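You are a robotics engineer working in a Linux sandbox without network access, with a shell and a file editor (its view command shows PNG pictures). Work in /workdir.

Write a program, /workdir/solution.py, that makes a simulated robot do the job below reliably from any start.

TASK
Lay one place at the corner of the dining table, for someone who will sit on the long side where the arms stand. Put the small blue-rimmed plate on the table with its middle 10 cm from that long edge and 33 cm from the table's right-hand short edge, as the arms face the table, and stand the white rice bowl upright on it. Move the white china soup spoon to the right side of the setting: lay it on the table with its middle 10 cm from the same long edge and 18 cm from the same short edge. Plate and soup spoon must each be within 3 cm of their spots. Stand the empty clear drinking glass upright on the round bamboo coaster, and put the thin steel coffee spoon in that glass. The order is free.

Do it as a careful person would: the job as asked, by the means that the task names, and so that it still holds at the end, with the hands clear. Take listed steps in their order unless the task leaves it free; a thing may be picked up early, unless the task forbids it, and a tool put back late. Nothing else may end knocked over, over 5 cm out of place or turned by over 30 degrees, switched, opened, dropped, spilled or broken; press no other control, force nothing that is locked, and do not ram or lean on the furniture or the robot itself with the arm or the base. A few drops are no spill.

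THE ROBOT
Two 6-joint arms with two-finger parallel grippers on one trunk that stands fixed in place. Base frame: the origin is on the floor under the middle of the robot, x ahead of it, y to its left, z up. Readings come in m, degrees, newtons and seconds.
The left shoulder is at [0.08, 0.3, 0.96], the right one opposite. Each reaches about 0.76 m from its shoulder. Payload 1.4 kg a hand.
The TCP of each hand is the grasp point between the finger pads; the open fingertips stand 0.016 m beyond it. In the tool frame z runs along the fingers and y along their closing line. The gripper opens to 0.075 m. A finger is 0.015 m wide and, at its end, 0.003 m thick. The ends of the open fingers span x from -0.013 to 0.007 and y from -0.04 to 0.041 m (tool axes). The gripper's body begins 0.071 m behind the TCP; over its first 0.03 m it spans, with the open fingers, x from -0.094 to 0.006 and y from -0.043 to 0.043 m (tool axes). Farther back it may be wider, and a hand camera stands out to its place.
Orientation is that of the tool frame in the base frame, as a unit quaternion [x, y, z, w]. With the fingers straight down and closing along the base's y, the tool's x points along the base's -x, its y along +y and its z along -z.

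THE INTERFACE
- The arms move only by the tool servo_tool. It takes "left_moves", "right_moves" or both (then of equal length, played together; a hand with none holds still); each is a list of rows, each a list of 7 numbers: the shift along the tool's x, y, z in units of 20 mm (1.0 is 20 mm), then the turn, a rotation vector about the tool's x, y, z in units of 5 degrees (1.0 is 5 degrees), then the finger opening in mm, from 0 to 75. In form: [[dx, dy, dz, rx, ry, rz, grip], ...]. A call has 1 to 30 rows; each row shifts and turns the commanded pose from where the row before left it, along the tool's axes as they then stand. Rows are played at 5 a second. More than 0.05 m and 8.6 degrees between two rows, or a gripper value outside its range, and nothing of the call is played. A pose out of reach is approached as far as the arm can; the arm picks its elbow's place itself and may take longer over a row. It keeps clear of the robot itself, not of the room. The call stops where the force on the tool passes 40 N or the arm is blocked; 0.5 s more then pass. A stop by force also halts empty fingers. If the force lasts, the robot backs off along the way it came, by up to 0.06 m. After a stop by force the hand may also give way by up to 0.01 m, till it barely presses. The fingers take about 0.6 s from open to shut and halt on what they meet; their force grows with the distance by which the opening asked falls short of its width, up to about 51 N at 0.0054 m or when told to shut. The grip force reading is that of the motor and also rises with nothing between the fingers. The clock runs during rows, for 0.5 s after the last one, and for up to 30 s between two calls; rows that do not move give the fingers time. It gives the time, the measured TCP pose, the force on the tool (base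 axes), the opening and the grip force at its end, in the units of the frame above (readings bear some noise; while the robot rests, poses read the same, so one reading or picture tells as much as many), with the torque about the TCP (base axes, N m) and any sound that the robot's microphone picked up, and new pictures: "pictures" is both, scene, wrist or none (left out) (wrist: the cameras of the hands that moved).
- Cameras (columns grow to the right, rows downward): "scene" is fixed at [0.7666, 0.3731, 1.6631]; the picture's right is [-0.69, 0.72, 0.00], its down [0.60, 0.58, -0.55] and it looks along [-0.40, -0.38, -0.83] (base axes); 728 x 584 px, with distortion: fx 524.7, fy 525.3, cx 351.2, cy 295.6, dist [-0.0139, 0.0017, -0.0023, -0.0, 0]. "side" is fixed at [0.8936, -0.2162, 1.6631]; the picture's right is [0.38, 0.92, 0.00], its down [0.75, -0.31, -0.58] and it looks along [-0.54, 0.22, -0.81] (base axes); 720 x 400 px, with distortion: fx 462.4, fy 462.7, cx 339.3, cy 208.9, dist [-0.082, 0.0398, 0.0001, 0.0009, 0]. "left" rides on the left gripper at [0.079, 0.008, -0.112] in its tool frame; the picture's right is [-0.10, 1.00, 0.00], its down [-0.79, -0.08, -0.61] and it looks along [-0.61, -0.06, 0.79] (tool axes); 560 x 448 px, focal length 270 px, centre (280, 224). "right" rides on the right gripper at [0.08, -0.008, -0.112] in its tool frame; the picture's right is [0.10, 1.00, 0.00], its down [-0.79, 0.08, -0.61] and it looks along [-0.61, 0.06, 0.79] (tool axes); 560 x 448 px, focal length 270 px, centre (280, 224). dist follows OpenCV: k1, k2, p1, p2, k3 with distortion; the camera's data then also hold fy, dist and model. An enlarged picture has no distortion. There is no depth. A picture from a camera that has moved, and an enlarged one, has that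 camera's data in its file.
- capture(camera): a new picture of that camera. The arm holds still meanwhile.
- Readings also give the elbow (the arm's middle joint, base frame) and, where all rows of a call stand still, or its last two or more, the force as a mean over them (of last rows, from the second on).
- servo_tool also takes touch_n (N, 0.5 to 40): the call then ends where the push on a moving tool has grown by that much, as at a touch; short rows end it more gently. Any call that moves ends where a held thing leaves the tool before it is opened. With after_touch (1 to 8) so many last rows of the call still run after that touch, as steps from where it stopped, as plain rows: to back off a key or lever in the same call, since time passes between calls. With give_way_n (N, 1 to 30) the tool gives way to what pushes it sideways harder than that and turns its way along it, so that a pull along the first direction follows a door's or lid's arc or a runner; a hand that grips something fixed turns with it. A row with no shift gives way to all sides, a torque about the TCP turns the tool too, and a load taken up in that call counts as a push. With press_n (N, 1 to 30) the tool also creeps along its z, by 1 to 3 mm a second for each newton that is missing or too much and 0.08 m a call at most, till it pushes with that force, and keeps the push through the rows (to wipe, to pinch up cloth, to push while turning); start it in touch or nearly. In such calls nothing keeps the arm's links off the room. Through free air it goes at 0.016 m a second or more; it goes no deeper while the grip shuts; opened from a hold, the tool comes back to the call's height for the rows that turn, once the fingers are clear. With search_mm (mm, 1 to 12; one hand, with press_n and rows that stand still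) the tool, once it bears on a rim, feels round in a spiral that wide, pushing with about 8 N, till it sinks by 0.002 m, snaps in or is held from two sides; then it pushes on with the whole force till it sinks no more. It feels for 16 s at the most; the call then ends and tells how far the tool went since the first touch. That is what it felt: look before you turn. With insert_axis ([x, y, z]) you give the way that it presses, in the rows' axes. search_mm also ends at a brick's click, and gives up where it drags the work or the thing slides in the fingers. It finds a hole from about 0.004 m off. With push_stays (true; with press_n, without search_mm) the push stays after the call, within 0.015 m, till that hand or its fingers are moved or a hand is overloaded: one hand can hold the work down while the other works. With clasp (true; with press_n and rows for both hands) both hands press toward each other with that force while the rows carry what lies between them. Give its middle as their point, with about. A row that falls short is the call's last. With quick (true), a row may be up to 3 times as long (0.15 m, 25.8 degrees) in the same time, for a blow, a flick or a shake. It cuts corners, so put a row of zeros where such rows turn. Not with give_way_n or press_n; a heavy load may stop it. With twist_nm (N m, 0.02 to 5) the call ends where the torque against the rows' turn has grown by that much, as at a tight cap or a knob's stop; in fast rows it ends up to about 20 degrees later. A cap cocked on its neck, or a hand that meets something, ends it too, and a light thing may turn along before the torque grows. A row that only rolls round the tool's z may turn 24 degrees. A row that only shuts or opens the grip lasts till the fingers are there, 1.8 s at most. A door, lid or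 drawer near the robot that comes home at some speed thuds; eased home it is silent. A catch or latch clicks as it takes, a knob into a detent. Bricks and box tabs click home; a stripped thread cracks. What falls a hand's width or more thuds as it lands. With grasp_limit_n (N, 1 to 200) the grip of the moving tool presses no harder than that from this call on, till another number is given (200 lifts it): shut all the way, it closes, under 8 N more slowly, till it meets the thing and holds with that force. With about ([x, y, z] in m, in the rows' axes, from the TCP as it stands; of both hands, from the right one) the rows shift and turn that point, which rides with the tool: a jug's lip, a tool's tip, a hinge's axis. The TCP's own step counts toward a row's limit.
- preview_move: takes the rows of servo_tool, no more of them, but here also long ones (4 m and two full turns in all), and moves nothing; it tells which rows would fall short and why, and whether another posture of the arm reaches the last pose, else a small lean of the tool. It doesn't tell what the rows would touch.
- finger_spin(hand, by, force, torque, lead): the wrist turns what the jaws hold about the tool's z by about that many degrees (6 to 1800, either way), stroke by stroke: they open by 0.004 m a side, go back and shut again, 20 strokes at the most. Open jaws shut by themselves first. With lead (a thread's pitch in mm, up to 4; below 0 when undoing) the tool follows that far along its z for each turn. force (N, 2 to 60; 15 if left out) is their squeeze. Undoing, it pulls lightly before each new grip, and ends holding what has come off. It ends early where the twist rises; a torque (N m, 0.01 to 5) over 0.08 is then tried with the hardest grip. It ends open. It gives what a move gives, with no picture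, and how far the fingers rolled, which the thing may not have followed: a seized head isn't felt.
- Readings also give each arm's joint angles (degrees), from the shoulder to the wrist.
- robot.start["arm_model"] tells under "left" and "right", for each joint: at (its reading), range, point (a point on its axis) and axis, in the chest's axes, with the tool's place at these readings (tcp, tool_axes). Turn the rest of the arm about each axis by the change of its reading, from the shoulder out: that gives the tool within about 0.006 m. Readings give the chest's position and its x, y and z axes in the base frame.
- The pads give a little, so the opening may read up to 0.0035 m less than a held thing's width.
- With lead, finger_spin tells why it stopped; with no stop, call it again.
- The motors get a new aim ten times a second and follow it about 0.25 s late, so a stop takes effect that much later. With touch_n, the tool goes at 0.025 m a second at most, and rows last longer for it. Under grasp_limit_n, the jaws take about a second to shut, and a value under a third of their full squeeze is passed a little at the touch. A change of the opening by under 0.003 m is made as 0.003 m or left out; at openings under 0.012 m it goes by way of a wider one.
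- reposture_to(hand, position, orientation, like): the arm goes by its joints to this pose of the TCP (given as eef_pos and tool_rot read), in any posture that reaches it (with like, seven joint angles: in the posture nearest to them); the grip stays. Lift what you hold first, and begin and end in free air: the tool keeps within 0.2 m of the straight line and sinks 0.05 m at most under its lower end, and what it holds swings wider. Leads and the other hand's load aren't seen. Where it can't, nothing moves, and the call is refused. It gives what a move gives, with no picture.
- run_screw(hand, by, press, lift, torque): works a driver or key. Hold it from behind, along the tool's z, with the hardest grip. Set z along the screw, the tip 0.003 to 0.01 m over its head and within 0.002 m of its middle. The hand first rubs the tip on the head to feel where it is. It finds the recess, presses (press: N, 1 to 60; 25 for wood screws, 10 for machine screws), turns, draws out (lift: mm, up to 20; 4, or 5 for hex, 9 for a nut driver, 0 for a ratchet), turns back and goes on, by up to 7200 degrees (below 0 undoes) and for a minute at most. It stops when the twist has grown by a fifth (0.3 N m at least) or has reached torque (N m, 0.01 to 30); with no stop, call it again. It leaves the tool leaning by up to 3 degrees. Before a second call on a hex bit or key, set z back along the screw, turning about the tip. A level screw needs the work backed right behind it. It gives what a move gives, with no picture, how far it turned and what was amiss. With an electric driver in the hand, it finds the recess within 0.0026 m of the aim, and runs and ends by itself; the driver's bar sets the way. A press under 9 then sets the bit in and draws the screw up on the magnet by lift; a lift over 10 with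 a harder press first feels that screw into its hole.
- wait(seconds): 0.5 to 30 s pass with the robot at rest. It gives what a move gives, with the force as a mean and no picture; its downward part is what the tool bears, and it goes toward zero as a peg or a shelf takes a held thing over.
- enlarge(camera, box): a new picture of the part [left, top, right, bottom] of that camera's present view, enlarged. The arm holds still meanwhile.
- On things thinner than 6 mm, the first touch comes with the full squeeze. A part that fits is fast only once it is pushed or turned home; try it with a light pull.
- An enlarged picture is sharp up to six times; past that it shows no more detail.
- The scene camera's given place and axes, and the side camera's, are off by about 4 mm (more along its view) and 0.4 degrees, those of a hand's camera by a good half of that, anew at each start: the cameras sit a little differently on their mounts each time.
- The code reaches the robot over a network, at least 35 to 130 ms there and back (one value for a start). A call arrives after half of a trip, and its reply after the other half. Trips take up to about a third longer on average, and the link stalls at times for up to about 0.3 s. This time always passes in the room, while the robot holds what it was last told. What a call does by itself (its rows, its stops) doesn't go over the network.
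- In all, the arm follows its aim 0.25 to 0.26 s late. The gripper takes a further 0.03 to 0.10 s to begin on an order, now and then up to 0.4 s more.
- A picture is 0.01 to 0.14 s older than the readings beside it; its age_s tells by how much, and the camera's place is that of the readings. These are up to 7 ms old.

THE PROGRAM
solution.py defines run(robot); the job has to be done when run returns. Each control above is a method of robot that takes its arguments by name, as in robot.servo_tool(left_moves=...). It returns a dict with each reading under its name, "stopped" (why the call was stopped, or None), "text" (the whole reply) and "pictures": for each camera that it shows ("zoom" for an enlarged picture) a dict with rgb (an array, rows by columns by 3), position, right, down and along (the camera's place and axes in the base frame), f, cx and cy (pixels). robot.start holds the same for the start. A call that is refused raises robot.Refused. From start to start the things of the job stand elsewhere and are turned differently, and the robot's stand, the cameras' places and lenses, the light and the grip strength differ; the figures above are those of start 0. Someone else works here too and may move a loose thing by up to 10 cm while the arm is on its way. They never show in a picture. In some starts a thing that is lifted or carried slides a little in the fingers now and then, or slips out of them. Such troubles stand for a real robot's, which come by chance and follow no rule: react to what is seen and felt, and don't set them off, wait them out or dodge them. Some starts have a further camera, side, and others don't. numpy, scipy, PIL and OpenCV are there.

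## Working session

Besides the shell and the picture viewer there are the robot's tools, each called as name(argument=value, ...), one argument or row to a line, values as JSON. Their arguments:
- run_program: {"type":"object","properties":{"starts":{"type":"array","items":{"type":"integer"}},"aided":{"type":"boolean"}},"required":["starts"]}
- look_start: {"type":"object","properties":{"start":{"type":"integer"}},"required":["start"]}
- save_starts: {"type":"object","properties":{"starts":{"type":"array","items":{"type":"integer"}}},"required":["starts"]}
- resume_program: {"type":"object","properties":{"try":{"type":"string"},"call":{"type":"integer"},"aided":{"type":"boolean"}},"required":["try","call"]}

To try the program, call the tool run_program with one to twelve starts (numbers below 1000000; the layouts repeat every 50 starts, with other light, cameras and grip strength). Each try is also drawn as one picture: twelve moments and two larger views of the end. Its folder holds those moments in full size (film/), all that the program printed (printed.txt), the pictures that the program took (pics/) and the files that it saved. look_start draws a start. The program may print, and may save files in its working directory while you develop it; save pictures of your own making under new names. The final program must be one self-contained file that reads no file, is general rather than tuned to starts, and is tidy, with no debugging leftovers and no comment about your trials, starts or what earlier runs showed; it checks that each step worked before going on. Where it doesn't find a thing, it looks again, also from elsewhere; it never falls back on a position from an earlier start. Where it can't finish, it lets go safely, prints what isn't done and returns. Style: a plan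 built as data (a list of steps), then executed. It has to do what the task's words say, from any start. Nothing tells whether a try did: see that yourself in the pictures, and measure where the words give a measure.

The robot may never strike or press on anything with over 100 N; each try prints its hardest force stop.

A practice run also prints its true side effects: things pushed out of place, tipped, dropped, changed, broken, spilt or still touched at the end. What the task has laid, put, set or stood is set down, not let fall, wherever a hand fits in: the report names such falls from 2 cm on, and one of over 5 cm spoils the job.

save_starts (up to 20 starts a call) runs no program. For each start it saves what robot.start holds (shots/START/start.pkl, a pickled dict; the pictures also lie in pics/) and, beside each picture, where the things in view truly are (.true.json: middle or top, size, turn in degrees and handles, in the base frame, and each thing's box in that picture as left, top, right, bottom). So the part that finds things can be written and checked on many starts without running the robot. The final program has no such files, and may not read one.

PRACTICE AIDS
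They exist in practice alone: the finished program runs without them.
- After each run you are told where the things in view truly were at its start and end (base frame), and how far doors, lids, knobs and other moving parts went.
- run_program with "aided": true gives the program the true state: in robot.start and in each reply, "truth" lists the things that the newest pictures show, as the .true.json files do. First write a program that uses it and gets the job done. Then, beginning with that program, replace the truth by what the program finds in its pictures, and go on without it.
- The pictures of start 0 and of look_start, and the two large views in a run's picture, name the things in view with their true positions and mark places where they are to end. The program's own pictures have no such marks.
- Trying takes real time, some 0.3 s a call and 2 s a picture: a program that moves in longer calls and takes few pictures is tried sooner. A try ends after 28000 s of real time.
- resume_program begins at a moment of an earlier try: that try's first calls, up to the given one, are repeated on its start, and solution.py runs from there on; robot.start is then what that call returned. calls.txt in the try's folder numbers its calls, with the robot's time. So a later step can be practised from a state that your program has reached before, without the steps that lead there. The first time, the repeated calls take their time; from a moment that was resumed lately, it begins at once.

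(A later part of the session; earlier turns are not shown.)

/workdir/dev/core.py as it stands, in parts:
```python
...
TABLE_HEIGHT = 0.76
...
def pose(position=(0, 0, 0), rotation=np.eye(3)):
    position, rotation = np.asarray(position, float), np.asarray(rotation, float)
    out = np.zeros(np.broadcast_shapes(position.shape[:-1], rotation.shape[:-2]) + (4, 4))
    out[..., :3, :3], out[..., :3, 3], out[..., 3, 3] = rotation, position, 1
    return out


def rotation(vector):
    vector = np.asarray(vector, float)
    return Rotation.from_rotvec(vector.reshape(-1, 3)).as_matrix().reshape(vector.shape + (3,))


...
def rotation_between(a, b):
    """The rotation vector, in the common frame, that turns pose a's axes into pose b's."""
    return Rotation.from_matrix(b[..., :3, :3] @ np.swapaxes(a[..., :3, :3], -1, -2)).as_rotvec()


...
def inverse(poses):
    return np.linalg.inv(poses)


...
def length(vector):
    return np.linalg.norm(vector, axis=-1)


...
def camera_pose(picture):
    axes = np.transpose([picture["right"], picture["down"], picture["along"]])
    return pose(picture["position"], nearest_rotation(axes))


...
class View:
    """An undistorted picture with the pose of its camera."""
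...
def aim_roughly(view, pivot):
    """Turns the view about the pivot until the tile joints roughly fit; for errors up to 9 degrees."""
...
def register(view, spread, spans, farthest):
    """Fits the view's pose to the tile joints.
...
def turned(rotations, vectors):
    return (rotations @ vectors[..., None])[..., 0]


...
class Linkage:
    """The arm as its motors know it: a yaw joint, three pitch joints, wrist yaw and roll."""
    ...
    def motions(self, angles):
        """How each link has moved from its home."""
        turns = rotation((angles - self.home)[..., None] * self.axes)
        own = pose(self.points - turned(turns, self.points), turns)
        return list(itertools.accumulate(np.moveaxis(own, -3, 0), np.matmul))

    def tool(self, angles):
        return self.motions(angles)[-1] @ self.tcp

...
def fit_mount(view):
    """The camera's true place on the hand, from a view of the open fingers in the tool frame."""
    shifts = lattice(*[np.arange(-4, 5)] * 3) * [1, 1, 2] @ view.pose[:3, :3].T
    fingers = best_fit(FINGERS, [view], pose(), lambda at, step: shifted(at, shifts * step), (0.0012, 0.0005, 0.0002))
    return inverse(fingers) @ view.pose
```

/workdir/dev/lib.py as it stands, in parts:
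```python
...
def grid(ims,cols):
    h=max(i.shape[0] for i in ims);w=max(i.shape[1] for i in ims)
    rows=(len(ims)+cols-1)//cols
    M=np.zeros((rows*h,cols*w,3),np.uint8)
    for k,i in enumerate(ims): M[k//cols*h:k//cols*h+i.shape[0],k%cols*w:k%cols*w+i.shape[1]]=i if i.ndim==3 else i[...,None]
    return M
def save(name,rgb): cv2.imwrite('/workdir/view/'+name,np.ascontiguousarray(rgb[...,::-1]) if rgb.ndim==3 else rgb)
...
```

```bash
cd /workdir && cat > dev/a_fric.py <<'EOF'
import sys,pickle; sys.path.insert(0,'/workdir/dev')
import lib
from core import *
np.set_printoptions(precision=2,suppress=True,linewidth=200)
for s in (2,7,25):
    D=pickle.load(open(f'/workdir/runs/006_start{s}/log.pkl','rb')); st=D['start']
    tt=pose([*-D['corner'],-TABLE_HEIGHT])
    for h in ('left','right'):
        L=Linkage(st['arm_model'][h],tt@pose(st['chest position'],np.transpose(st['chest axes'])))
        E=[e for e in D['log'] if e['side']==h]
        go=[e for e in E if e['tag']=='go']
        lag=np.degrees([e['aim']-e['q'] for e in go]); dq=np.degrees([e['goal']-e['q0'] for e in go])
        up=[lag[dq[:,j]>2,j] for j in range(6)]; dn=[lag[dq[:,j]<-2,j] for j in range(6)]
        print(s,h,'w',np.array([(u.mean()-d.mean())/2 for u,d in zip(up,dn)]),'bias',np.array([(u.mean()+d.mean())/2 for u,d in zip(up,dn)]),'sd',np.array([np.r_[u-u.mean(),d-d.mean()].std() for u,d in zip(up,dn)]))
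        for tag in ('go','fix','fix2','small','smallfix'):
            er=np.array([length((L.tool(e['goal'])-e['read'])[:3,3])*1e3 for e in E if e['tag']==tag])
            print('   ',tag,np.round(np.percentile(er,[50,90,100]),1),end='')
        print()
EOF
python dev/a_fric.py
```

```text
2 left w [0.25 0.6  0.28 0.36 0.25 0.33] bias [-0.06 -0.19  0.18 -0.11  0.09 -0.  ] sd [0.14 0.2  0.36 0.27 0.15 0.16]
    go [2.8 3.6 4.7]    fix [1.8 3.6 5.2]    fix2 [2.2 3.6 4.2]    small [1.8 2.6 2.8]    smallfix [2.1 2.5 2.6]
2 right w [0.17 0.57 0.42 0.4  0.22 0.3 ] bias [-0.05  0.13 -0.27 -0.02  0.09  0.13] sd [0.12 0.28 0.41 0.18 0.16 0.17]
    go [3.6 5.2 7.7]    fix [2.2 3.9 4.7]    fix2 [2.5 4.8 5.1]    small [1.  3.3 3.8]    smallfix [2.7 4.1 4.4]
7 left w [0.21 0.52 0.38 0.16 0.3  0.34] bias [ 0.01  0.05 -0.15 -0.05  0.04  0.  ] sd [0.08 0.22 0.4  0.27 0.15 0.15]
    go [3.  3.5 6.1]    fix [2.1 4.5 5. ]    fix2 [2.4 3.7 4.6]    small [3.7 4.4 4.5]    smallfix [2.7 4.8 5.3]
7 right w [0.31 0.69 0.48 0.42 0.42 0.21] bias [-0.08 -0.03 -0.15  0.11 -0.06 -0.  ] sd [0.09 0.26 0.38 0.28 0.18 0.12]
    go [2.4 3.4 4.8]    fix [1.8 3.4 4.2]    fix2 [2.3 3.4 5.7]    small [2.7 5.3 5.9]    smallfix [3.  3.3 3.4]
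25 left w [0.22 0.73 0.62 0.34 0.28 0.33] bias [ 0.03  0.17 -0.38  0.11 -0.04  0.02] sd [0.12 0.3  0.43 0.33 0.18 0.16]
    go [2.3 3.7 3.9]    fix [1.9 3.4 4.9]    fix2 [2.  4.5 5.2]    small [2. 2. 2.]    smallfix [2.2 3.4 3.8]
25 right w [0.21 0.69 0.36 0.34 0.36 0.31] bias [-0.03 -0.01 -0.1  -0.01 -0.04 -0.05] sd [0.14 0.16 0.28 0.27 0.17 0.15]
    go [2.5 3.3 4.4]    fix [1.7 2.6 2.9]    fix2 [2.  2.3 2.7]    small [1.5 3.1 3.5]    smallfix [1.5 1.8 1.9]
```

```bash
cd /workdir && cat > dev/a_fric2.py <<'EOF'
import sys,pickle; sys.path.insert(0,'/workdir/dev')
from core import *
np.set_printoptions(precision=2,suppress=True,linewidth=220,floatmode='fixed',sign=' ')
D=pickle.load(open(f'/workdir/runs/006_start7/log.pkl','rb'))
E=[e for e in D['log'] if e['side']=='right']; prev=None
for e in E[:30]:
    if prev is not None: print(f"{e['tag']:8s} daim",np.degrees(e['aim']-prev['aim'])[:4],'dq',np.degrees(e['q']-e['q0'])[:4],'lag',np.degrees(e['aim']-e['q'])[:4],'err',np.degrees(e['q']-e['goal'])[:4])
    prev=e
print(D['start']['text'][-600:])
EOF
python dev/a_fric2.py; head -12 runs/006_start7/calls.txt | cut -c1-200
```

```text
park     daim [-40.10 -34.40  17.27   8.80] dq [-39.84 -34.98  16.10   9.30] lag [-0.35 -0.49  0.55 -0.02] err [ 0.05 -0.58 -0.37  0.49]
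go       daim [ 64.29  44.41 -28.82 -16.66] dq [ 63.55  43.37 -28.23 -15.99] lag [ 0.39  0.56 -0.05 -0.69] err [-0.34  0.25 -0.21 -0.13]
fix      daim [ 0.34 -1.55  1.01  0.93] dq [ 0.25 -0.10  0.15  0.35] lag [ 0.48 -0.90  0.81 -0.11] err [-0.09  0.16 -0.05  0.22]
fix2     daim [ 0.09 -0.16  0.05 -1.02] dq [ 0.23 -0.01  0.04 -0.34] lag [ 0.34 -1.06  0.81 -0.79] err [ 0.14  0.15 -0.01 -0.12]
go       daim [ 12.39  10.40 -10.28   1.08] dq [12.52  8.88 -9.07 -0.03] lag [ 0.21  0.46 -0.40  0.32] err [ 0.13 -0.22  0.42 -0.31]
fix      daim [-0.53  0.22 -0.42  0.31] dq [-0.27  0.69 -1.37  0.76] lag [-0.05 -0.02  0.55 -0.13] err [-0.14  0.48 -0.95  0.45]
fix2     daim [ 0.54 -1.78  1.75 -1.25] dq [ 0.27 -0.27  1.39 -0.94] lag [ 0.23 -1.52  0.91 -0.44] err [ 0.12  0.20  0.44 -0.49]
go       daim [-11.59  -3.37   4.79  -2.70] dq [-10.93  -4.28   5.88  -3.35] lag [-0.42 -0.62 -0.18  0.21] err [ 0.25 -0.90  1.09 -0.65]
fix      daim [-0.25  2.20 -1.89  1.45] dq [-0.42  0.70 -1.24  1.23] lag [-0.26  0.88 -0.83  0.43] err [-0.17 -0.20 -0.15  0.58]
fix2     daim [ 0.57  0.20  0.95 -1.38] dq [ 0.29  0.48  0.10 -1.10] lag [ 0.02  0.61  0.01  0.15] err [ 0.12  0.27 -0.04 -0.52]
go       daim [ 0.26  0.76 -9.54  4.00] dq [ 0.22  0.96 -8.94  3.91] lag [ 0.06  0.42 -0.58  0.24] err [-0.04  0.19 -0.21  0.71]
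fix      daim [ 0.04 -1.49  1.01 -1.51] dq [ 0.01 -0.23  0.31 -1.45] lag [ 0.10 -0.85  0.12  0.18] err [-0.04 -0.03  0.10 -0.74]
fix2     daim [ 0.04  0.68 -0.90  1.54] dq [ 0.03 -0.04 -0.11  1.14] lag [ 0.10 -0.14 -0.68  0.58] err [-0.00 -0.07 -0.01  0.40]
small    daim [ 0.84  1.87 -2.46  0.91] dq [ 0.77  0.80 -2.32  0.94] lag [ 0.18  0.93 -0.82  0.55] err [-0.08 -0.42  0.14  0.04]
smallfix daim [ 0.08  0.42 -0.14 -0.75] dq [ 0.04  1.18 -0.98  0.14] lag [ 0.21  0.17  0.01 -0.34] err [-0.03  0.76 -0.83  0.17]
go       daim [ 30.12  -4.62  21.31 -47.91] dq [ 29.98  -3.19  20.60 -47.85] lag [ 0.36 -1.25  0.72 -0.40] err [-0.14  0.13  0.10 -0.03]
fix      daim [ 0.14 -0.13 -0.90  0.58] dq [ 0.20 -0.09 -0.02 -0.31] lag [ 0.30 -1.29 -0.16  0.49] err [ 0.06  0.03  0.07 -0.34]
fix2     daim [-0.46 -0.03 -0.07  0.59] dq [-0.05 -0.13  0.15  0.66] lag [-0.11 -1.19 -0.38  0.42] err [ 0.01 -0.10  0.23  0.32]
go       daim [-35.87 -22.63  34.92  -8.06] dq [-35.72 -22.87  34.21  -7.60] lag [-0.25 -0.95  0.33 -0.04] err [ 0.14 -0.24  0.09 -0.34]
fix      daim [-0.14  1.54 -0.89  1.14] dq [-0.15  0.06 -0.07  0.74] lag [-0.24  0.54 -0.49  0.36] err [-0.01 -0.18  0.02  0.40]
fix2     daim [ 0.22  0.18 -0.02 -1.20] dq [ 0.22  0.08  0.02 -0.58] lag [-0.25  0.64 -0.52 -0.26] err [ 0.21 -0.10  0.03 -0.18]
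go       daim [ 19.61  12.27 -27.21  42.52] dq [ 19.28  12.11 -26.69  41.56] lag [ 0.08  0.80 -1.04  0.69] err [-0.13 -0.16  0.52 -0.16]
fix      daim [ 0.13  0.16 -0.52  0.16] dq [ 0.03  0.70 -1.33  0.78] lag [ 0.18  0.26 -0.22  0.08] err [-0.10  0.54 -0.82  0.62]
fix2     daim [ 0.10 -1.84  1.62 -1.42] dq [ 0.02 -0.64  0.94 -1.15] lag [ 0.27 -0.95  0.46 -0.20] err [-0.08 -0.10  0.12 -0.53]
go       daim [-21.07 -29.81  44.98 -41.00] dq [-20.34 -30.08  44.62 -40.47] lag [-0.46 -0.68  0.82 -0.73] err [ 0.33 -0.27 -0.36  0.53]
fix      daim [-0.33  1.57  0.36 -0.53] dq [-0.54  0.30  0.91 -0.84] lag [-0.25  0.59  0.26 -0.42] err [-0.21  0.03  0.55 -0.31]
fix2     daim [ 0.61 -0.63 -1.35  1.11] dq [ 0.11  0.17 -0.37  0.36] lag [ 0.24 -0.21 -0.72  0.34] err [-0.10  0.20  0.18  0.05]
small    daim [ 0.69 -1.66  2.18 -1.84] dq [ 0.60 -1.32  0.92 -1.06] lag [ 0.34 -0.55  0.54 -0.45] err [-0.09 -0.36 -0.46 -0.02]
smallfix daim [ 0.09  1.66  0.46  0.36] dq [ 0.16  0.63  0.28  0.22] lag [ 0.27  0.47  0.73 -0.31] err [ 0.07  0.28 -0.19  0.20]
, -0.2]
left_ft_torque: [-0.04, -0.01, -0.02]
left_gripper_width: 0.075
left_gripper_force: 0.1
left_joint angles: [-0.4, 26.4, 0.0, 92.6, 61.6, 89.6, -0.3]
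left_elbow: [0.197, 0.3009, 1.196]
right_eef_pos: [0.3966, -0.3007, 0.8844]
right_tool_rot: [0.0, 1.0, 0.004, -0.001]
right_ft_force: [-0.9, -0.4, 0.3]
right_ft_torque: [0.02, 0.01, 0.0]
right_gripper_width: 0.075
right_gripper_force: 0.1
right_joint angles: [-0.3, 26.8, 0.0, 93.4, 60.0, 89.6, -0.2]
right_elbow: [0.1991, -0.301, 1.1962]
chest position: [-0.0001, -0.0001, 0.96]
chest axes: [[1.0, 0.0, 0.0], [0.0, 1.0, 0.0], [0.0, 0.0, 1.0]]
1 1.8 s servo_tool
2 8.2 s servo_tool
3 9.7 s servo_tool
4 16.1 s servo_tool
5 16.2 s enlarge
6 16.3 s enlarge
7 22.9 s servo_tool
8 24.3 s servo_tool
9 25.0 s servo_tool
10 25.8 s servo_tool
11 30.0 s servo_tool
12 30.7 s servo_tool
```

```bash
cd /workdir && cat > dev/a_cal.py <<'EOF'
import sys,pickle; sys.path.insert(0,'/workdir/dev')
from core import *
np.set_printoptions(precision=2,suppress=True,linewidth=220)
OUT=[]
for s in (2,7,25):
    D=pickle.load(open(f'/workdir/runs/006_start{s}/log.pkl','rb')); st=D['start']
    tt=pose([*-D['corner'],-TABLE_HEIGHT])
    for h in ('left','right'):
        L=Linkage(st['arm_model'][h],tt@pose(st['chest position'],np.transpose(st['chest axes'])))
        T=pose(st[h+'_eef_pos'],Rotation.from_quat(st[h+'_tool_rot']).as_matrix())
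        M=fit_mount(View(st['pictures'][h],inverse(T)@camera_pose(st['pictures'][h])))
        rows=[]
        for e in D['log']:
            if e['side']!=h or e['pic'] is None: continue
            v=View(e['pic'],e['read']@M); aim_roughly(v,e['read'][:3,3])
            C,n=register(v,np.diag([.02]*3+[.05]*3)**2,(12,6,3),.55)
            rows.append(dict(e,pic=None,cam=v.pose,C=C,n=n))
        print(s,h,[r['n'] for r in rows]); OUT.append((s,h,L,M,rows))
pickle.dump(OUT,open('/workdir/dev/cal.pkl','wb'))
for s,h,L,M,rows in OUT[:2]:
    for r in rows:
        T=r['cam']@inverse(M); print(r['tag'][:5],np.degrees(r['q']).round(0),(T-r['read'])[:3,3]*1e3,np.degrees(rotation_between(r['read'],T)),np.sqrt(np.diag(r['C']))[:3]*1e3)
EOF
python dev/a_cal.py
```

```text
2 left [98, 173, 128, 144, 140, 139, 221, 160, 159, 182, 180, 66, 94, 218, 146, 149, 143, 92, 92]
2 right [10, 221, 184, 141, 153, 154, 154, 207, 155, 132, 134, 198, 124, 182, 151, 151, 174, 151, 8]
7 left [97, 191, 179, 184, 150, 142, 176, 128, 129, 98, 99, 111, 162, 90, 146, 146, 137, 126, 86]
7 right [5, 197, 205, 206, 221, 223, 158, 176, 150, 103, 104, 91, 146, 214, 209, 208, 111, 146, 5]
25 left [100, 140, 168, 186, 172, 184, 120, 156, 95, 107, 110, 134, 158, 60, 152, 147, 54, 158, 102]
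25 right [18, 172, 118, 112, 181, 180, 143, 139, 133, 106, 105, 196, 197, 159, 171, 176, 111, 192, 120]
park [-40. -10.  96.  85.  61. -73.] [-6.38  6.19 -0.29] [ 0.66 -2.43  0.91] [4.02 2.35 3.34]
fix2 [  25.   12.   97.   50.   91. -100.] [-4.48 -4.91  4.01] [-1.33 -2.75  1.23] [1.16 1.39 1.47]
fix2 [ 27.   7. 109.  30.  80. -85.] [-5.98 -6.06  4.64] [-1.29 -2.46  1.16] [0.93 1.56 2.04]
fix2 [  6.  12. 117.   2.  79.  66.] [-4.2  -1.52  8.31] [-1.14 -2.3   0.54] [0.51 0.55 1.16]
fix2 [ 31.  25.  84.  31. 110.  35.] [-3.22 -6.94  6.15] [-2.06 -1.83  0.49] [0.96 1.15 1.34]
small [ 31.  26.  81.  33. 111.  35.] [-3.6  -7.78  6.13] [-2.21 -1.86  0.43] [0.95 1.17 1.34]
fix2 [22. 26. 80. 50. 86.  5.] [-3.23 -6.12  2.36] [-1.29 -2.46  0.82] [0.52 0.69 0.76]
fix2 [19. 30. 77. 38. 79. -7.] [-3.87 -4.15  4.43] [-1.22 -2.18  1.03] [0.69 0.8  0.75]
fix2 [ 43.  49.  42.  73.  96. -51.] [-5.23 -7.18  0.56] [-1.61 -2.05  1.26] [0.82 0.83 1.29]
fix2 [ 32.   8. 107.  36. 101. 101.] [-3.4  -5.16  6.42] [-2.32 -2.25  0.71] [0.69 0.78 0.86]
small [ 31.   7. 108.  36. 101. 100.] [-4.46 -6.27  6.3 ] [-2.24 -2.18  0.52] [0.73 0.88 0.88]
fix2 [ 63.  44.  63.  32. 119. -45.] [-5.36  5.48  8.69] [-4.33  0.52 -0.08] [ 5.5  11.22  4.92]
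fix2 [ 33.  -4. 122.  12.  83. -20.] [-7.7  -6.86  7.44] [-1.7  -1.87  0.64] [1.48 1.56 2.56]
fix2 [14. 36. 63. 61. 98. 33.] [-2.04 -6.09  2.3 ] [-1.18 -2.65  1.01] [0.65 0.63 0.6 ]
fix2 [  31.   19.  101.   14.   78. -101.] [-7.25 -4.67  9.07] [-1.5  -1.9   0.87] [1.26 0.91 1.28]
small [  31.   19.  101.   13.   78. -101.] [-6.77 -4.63  9.42] [-1.54 -1.71  0.79] [1.25 0.94 1.23]
fix2 [ 32.  18. 110.   4.  95. -65.] [-5.9  -1.55  7.24] [-2.08 -1.78  0.88] [0.71 1.23 1.2 ]
fix2 [ 50.  50.  53.  34. 113.   4.] [-6.08 -6.46  3.91] [-2.25 -1.21  0.65] [0.61 1.56 1.3 ]
park [-38.  -7.  90.  87.  62. -71.] [-8.36  6.97 -1.  ] [ 0.54 -2.83  0.88] [4.44 2.57 3.47]
park [-41. -10.  95.  86.  61. -73.] [-1.11  1.78  2.46] [-5.55  1.99  6.61] [17.2  17.05 17.71]
fix2 [28. 37. 58. 58. 96.  2.] [-0.13 -2.51 -3.54] [-4.89 -0.12  1.72] [0.77 0.7  0.78]
fix2 [ 42.  40.  54.  75.  88. -12.] [ 3.44 -3.88 -2.73] [-4.09 -1.72  2.89] [0.82 0.77 1.17]
fix2 [ 37.  -2. 118.  36.  96. -91.] [ 2.71 -0.46  2.25] [-4.58 -1.38  1.67] [0.84 1.   1.05]
fix2 [ 24.   9. 105.  47. 100.  15.] [ 1.54 -4.15  0.76] [-4.5  -0.19  2.37] [0.82 0.7  0.85]
small [ 25.   8. 105.  48. 100.  16.] [ 0.97 -5.01  0.54] [-4.62  0.1   2.23] [0.85 0.73 0.87]
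fix2 [ 18.  26.  83.  54.  97. -53.] [ 2.21 -1.69  1.74] [-4.7   0.72  2.34] [0.71 0.82 1.02]
fix2 [13. 35. 61. 67. 86.  4.] [-0.41 -0.98 -3.71] [-4.55  0.4   2.57] [0.68 0.62 0.78]
fix2 [  54.   30.   77.   54.   91. -105.] [ 2.26 -0.89  0.44] [-3.82 -2.52  2.32] [1.33 0.98 0.86]
fix2 [ 13.  38.  62.  57. 100.  14.] [-0.63 -0.34 -2.57] [-4.5   1.34  2.23] [0.96 1.03 0.93]
small [ 13.  40.  60.  57. 100.  13.] [-1.59  0.57 -2.41] [-4.62  1.49  2.24] [0.94 1.02 0.94]
fix2 [ 44.  36.  72.  37. 100. -65.] [0.62 0.06 2.06] [-4.83 -1.5   0.93] [0.9  0.79 1.33]
fix2 [14. 19. 95. 49. 95. 89.] [-2.1  -0.65 -4.38] [-4.47  0.71  2.44] [1.37 2.11 1.97]
fix2 [ 13.  17.  91.  52.  79. -29.] [ 0.47 -1.54 -2.42] [-4.83  0.12  2.22] [0.84 0.79 0.88]
fix2 [ 18.  -1. 113.  40.  82.  -9.] [ 0.97 -3.52 -2.47] [-4.73 -0.3   1.64] [0.77 0.93 1.05]
small [ 17.  -2. 113.  40.  82.  -9.] [ 1.2  -2.97 -2.3 ] [-4.96 -0.32  1.79] [0.81 1.06 1.07]
fix2 [ 28.   3. 120.  10. 102.  -6.] [ 0.13 -1.65 -1.42] [-4.66 -0.14  0.32] [0.49 0.81 0.8 ]
fix2 [32. 35. 64. 78. 89. 94.] [-0.97 -4.04 -4.16] [-3.83 -1.18  3.59] [0.8  0.98 1.26]
park [-23. -15.  94.  84.  69. -45.] [-0.18 -0.98 -0.7 ] [-3.11  7.04  0.96] [17.41 16.   18.16]
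```

```bash
cd /workdir && cat > dev/a_cal2.py <<'EOF'
import sys,pickle; sys.path.insert(0,'/workdir/dev')
from core import *
np.set_printoptions(precision=2,suppress=True,linewidth=220)
OUT=pickle.load(open('/workdir/dev/cal.pkl','rb'))
def geom(L,q):
    m=np.array(L.motions(q)); T=m[-1]@L.tcp
    ax=turned(m[:,:3,:3],L.axes); pt=turned(m[:,:3,:3],L.points)+m[:,:3,3]
    cg=[(pt[1]+pt[2])/2,(pt[2]+pt[3])/2,(pt[3]+pt[4])/2,pt[5],(T@[-.04,0,-.08,1])[:3]]; ms=[1.4,1.0,.5,.4,.6]
    tq=np.array([sum(ms[k]*np.cross(cg[k]-pt[j],[0,0,-9.8])@ax[j] for k in range(max(j-1,0),5)) for j in range(6)])
    return T,ax,pt,tq
def model(L,M,r,th,use):
    T,ax,pt,tq=geom(L,r['q'])
    dq=th[:6]+use['sag']*th[6:12]*tq+use['lash']*th[12:18]*np.sign(r['lead'])+use['glash']*th[30:36]*np.tanh(tq/.05)+use['ecc']*(th[36:42]*np.sin(r['q'])+th[42:48]*np.cos(r['q']))
    T=pose(th[18:21],rotation(th[21:24]*use['baserot']))@L.tool(r['q']+dq)
    return T@pose(th[24:27]*use['mt'],rotation(th[27:30]))
D=np.radians
prior=np.r_[[D(2.5)]*6,D([.1,.1,.15,.4,.5,.5]),[D(.15)]*6,[.004]*3,[D(.3)]*3,[.0015]*3,[D(.3)]*3,[D(.2)]*6,[D(.5)]*12]
base=dict(sag=0,lash=0,glash=0,ecc=0,baserot=0,mt=1)
for name,ch in [('plain',{}),('sag',dict(sag=1)),('lash',dict(lash=1)),('glash',dict(glash=1)),('ecc',dict(ecc=1)),('baserot',dict(baserot=1)),('all',dict(sag=1,lash=1,glash=1,ecc=1,baserot=1))]:
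    use=dict(base,**ch); ev=0; RES=[]; LOO=[]
    for s,h,L,M,rows in OUT:
        rows=[r for r in rows if r['n']>=80]
        def raw(z):
            out=[]
            for r in rows:
                T=model(L,M,r,z*prior,use)@M; out.append(np.r_[(r['cam']-T)[:3,3],rotation_between(T,r['cam'])])
            return np.array(out)
        W=[inverse(np.linalg.cholesky(r['C']*.5+np.diag([.0004]*3+[D(.08)]*3)**2)) for r in rows]
        f=lambda z: np.r_[np.concatenate([w@e for w,e in zip(W,raw(z))]),z]
        sol=least_squares(f,np.zeros(len(prior)),max_nfev=4)
        J=sol.jac; ev+=sol.cost+.5*np.linalg.slogdet(J.T@J)[1]
        P=inverse(J.T@J)
        for k,(w,r) in enumerate(zip(W,rows)):
            Jk=J[6*k:6*k+6]; e=inverse(w)@inverse(np.eye(6)-Jk@P@Jk.T)@sol.fun[6*k:6*k+6]
            tcp=e[:3]+np.cross(e[3:],(r['cam']@inverse(M))[:3,3]-r['cam'][:3,3]); LOO.append(np.r_[tcp*1e3,np.degrees(e[3:])])
        if name in('plain','all'):
            th=sol.x*prior; print('  ',s,h,'off',np.degrees(th[:6]),'base',th[18:21]*1e3,'mt',th[24:27]*1e3,np.degrees(th[27:30]), *(('sag',np.degrees(th[6:12]),'lash',np.degrees(th[12:18])) if name=='all' else ()))
    print(name,'neg evidence',round(ev,1),'LOO rms',np.sqrt(np.mean(np.square(LOO),0)))
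EOF
time python dev/a_cal2.py
```

```text
   2 left off [-0.28 -0.13  0.17 -2.75 -0.21  0.81] base [-12.49  -2.47  -0.86] mt [ 0.17 -0.56 -0.6 ] [-0.02  0.22  0.01]
   2 right off [ 1.25  0.66 -0.53  1.31  3.79 -2.39] base [ 3.03  1.8  -0.93] mt [ 0.21  0.31 -1.48] [-0.1   0.17 -0.04]
   7 left off [ 0.06 -0.12 -0.23 -2.66 -0.05  1.54] base [-12.67   5.21  -2.79] mt [ 0.31  0.04 -1.85] [-0.27 -0.51 -0.02]
   7 right off [-0.77  1.28 -0.28 -1.55 -0.86 -0.23] base [-7.78  4.85  2.36] mt [ 1.13  1.32 -3.48] [-0.27 -0.32 -0.04]
   25 left off [ 0.36 -0.26 -0.63 -1.73  0.95 -0.06] base [-11.61   0.34  -7.24] mt [-0.16 -0.72 -4.5 ] [ 0.31 -0.16  0.02]
   25 right off [-0.13  0.25 -0.34  3.42 -0.04 -2.22] base [ 9.91  1.96 -8.55] mt [-0.58  0.17 -4.33] [-0.12  0.02 -0.04]
plain neg evidence 1326.7 LOO rms [1.   1.42 1.48 0.26 0.28 0.2 ]
sag neg evidence 1066.1 LOO rms [0.91 1.45 1.3  0.26 0.22 0.2 ]
lash neg evidence 1127.9 LOO rms [1.04 1.23 1.47 0.26 0.28 0.17]
glash neg evidence 1312.8 LOO rms [1.   1.42 1.48 0.26 0.27 0.21]
ecc neg evidence 1005.7 LOO rms [1.05 1.38 1.35 0.24 0.21 0.2 ]
baserot neg evidence 825.5 LOO rms [0.93 1.21 0.94 0.16 0.21 0.16]
   2 left off [-0.   -0.07  0.13 -2.31 -0.69  1.16] base [-5.55  0.56  2.57] mt [-0.06 -0.32  0.9 ] [-0.04  0.25 -0.01] sag [ 0.    0.02  0.03  0.04 -0.21  0.01] lash [-0.09 -0.06 -0.05 -0.05 -0.03 -0.01]
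   2 right off [ 1.46 -0.22  0.35  1.2   3.87 -2.37] base [4.39 2.96 0.25] mt [0.09 0.06 1.17] [-0.08  0.12 -0.04] sag [ 0.    0.02 -0.05  0.08  0.01  0.01] lash [-0.09 -0.05 -0.07 -0.05 -0.08 -0.  ]
   7 left off [ 0.08  0.13 -0.45 -2.48 -0.17  1.76] base [-8.64  7.74 -0.26] mt [-0.16  0.02 -0.24] [-0.18 -0.44 -0.03] sag [0.   0.01 0.09 0.04 0.05 0.04] lash [-0.08 -0.04 -0.01  0.   -0.02 -0.06]
   7 right off [-0.68 -0.73 -0.04 -0.35 -1.03  0.41] base [-0.26  1.67  2.85] mt [ 0.02 -0.39  2.12] [-0.31 -0.23  0.02] sag [0.   0.07 0.08 0.06 0.18 0.  ] lash [-0.06 -0.04 -0.04 -0.05 -0.06 -0.05]
   25 left off [ 0.58 -0.55 -0.71 -1.86  0.67 -0.01] base [-6.15  0.68  1.37] mt [-0.41 -0.34 -0.8 ] [ 0.33 -0.05  0.01] sag [0.   0.04 0.08 0.28 0.07 0.01] lash [-0.11 -0.02  0.01  0.01 -0.03 -0.03]
   25 right off [-0.21 -0.4  -0.11  3.31 -0.56 -1.87] base [11.83 -1.71 -2.58] mt [-0.66 -0.   -0.28] [-0.1   0.02 -0.03] sag [-0.    0.05  0.02  0.09  0.42 -0.02] lash [-0.13 -0.03  0.02  0.02 -0.04 -0.03]
all neg evidence 683.0 LOO rms [0.93 0.94 0.79 0.15 0.16 0.12]
real	1m21.869s
user	1m34.049s
sys	0m0.087s
```

```bash
cd /workdir
python - <<'EOF'
import sys,pickle; sys.path.insert(0,'/workdir/dev')
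import lib,cv2
ims=[]
for s in (2,7,25):
    D=pickle.load(open(f'/workdir/runs/006_start{s}/log.pkl','rb'))
    P=[e['pic']['rgb'] for e in D['log'] if e['tag']=='park'][:2]+[z['rgb'] for z in D['zooms'].values()]
    ims+=[cv2.resize(p,None,fx=480/p.shape[1],fy=480/p.shape[1],interpolation=cv2.INTER_AREA) for p in P]
lib.save('g.png',lib.grid(ims,4))
EOF
```

```text
(no output)
```

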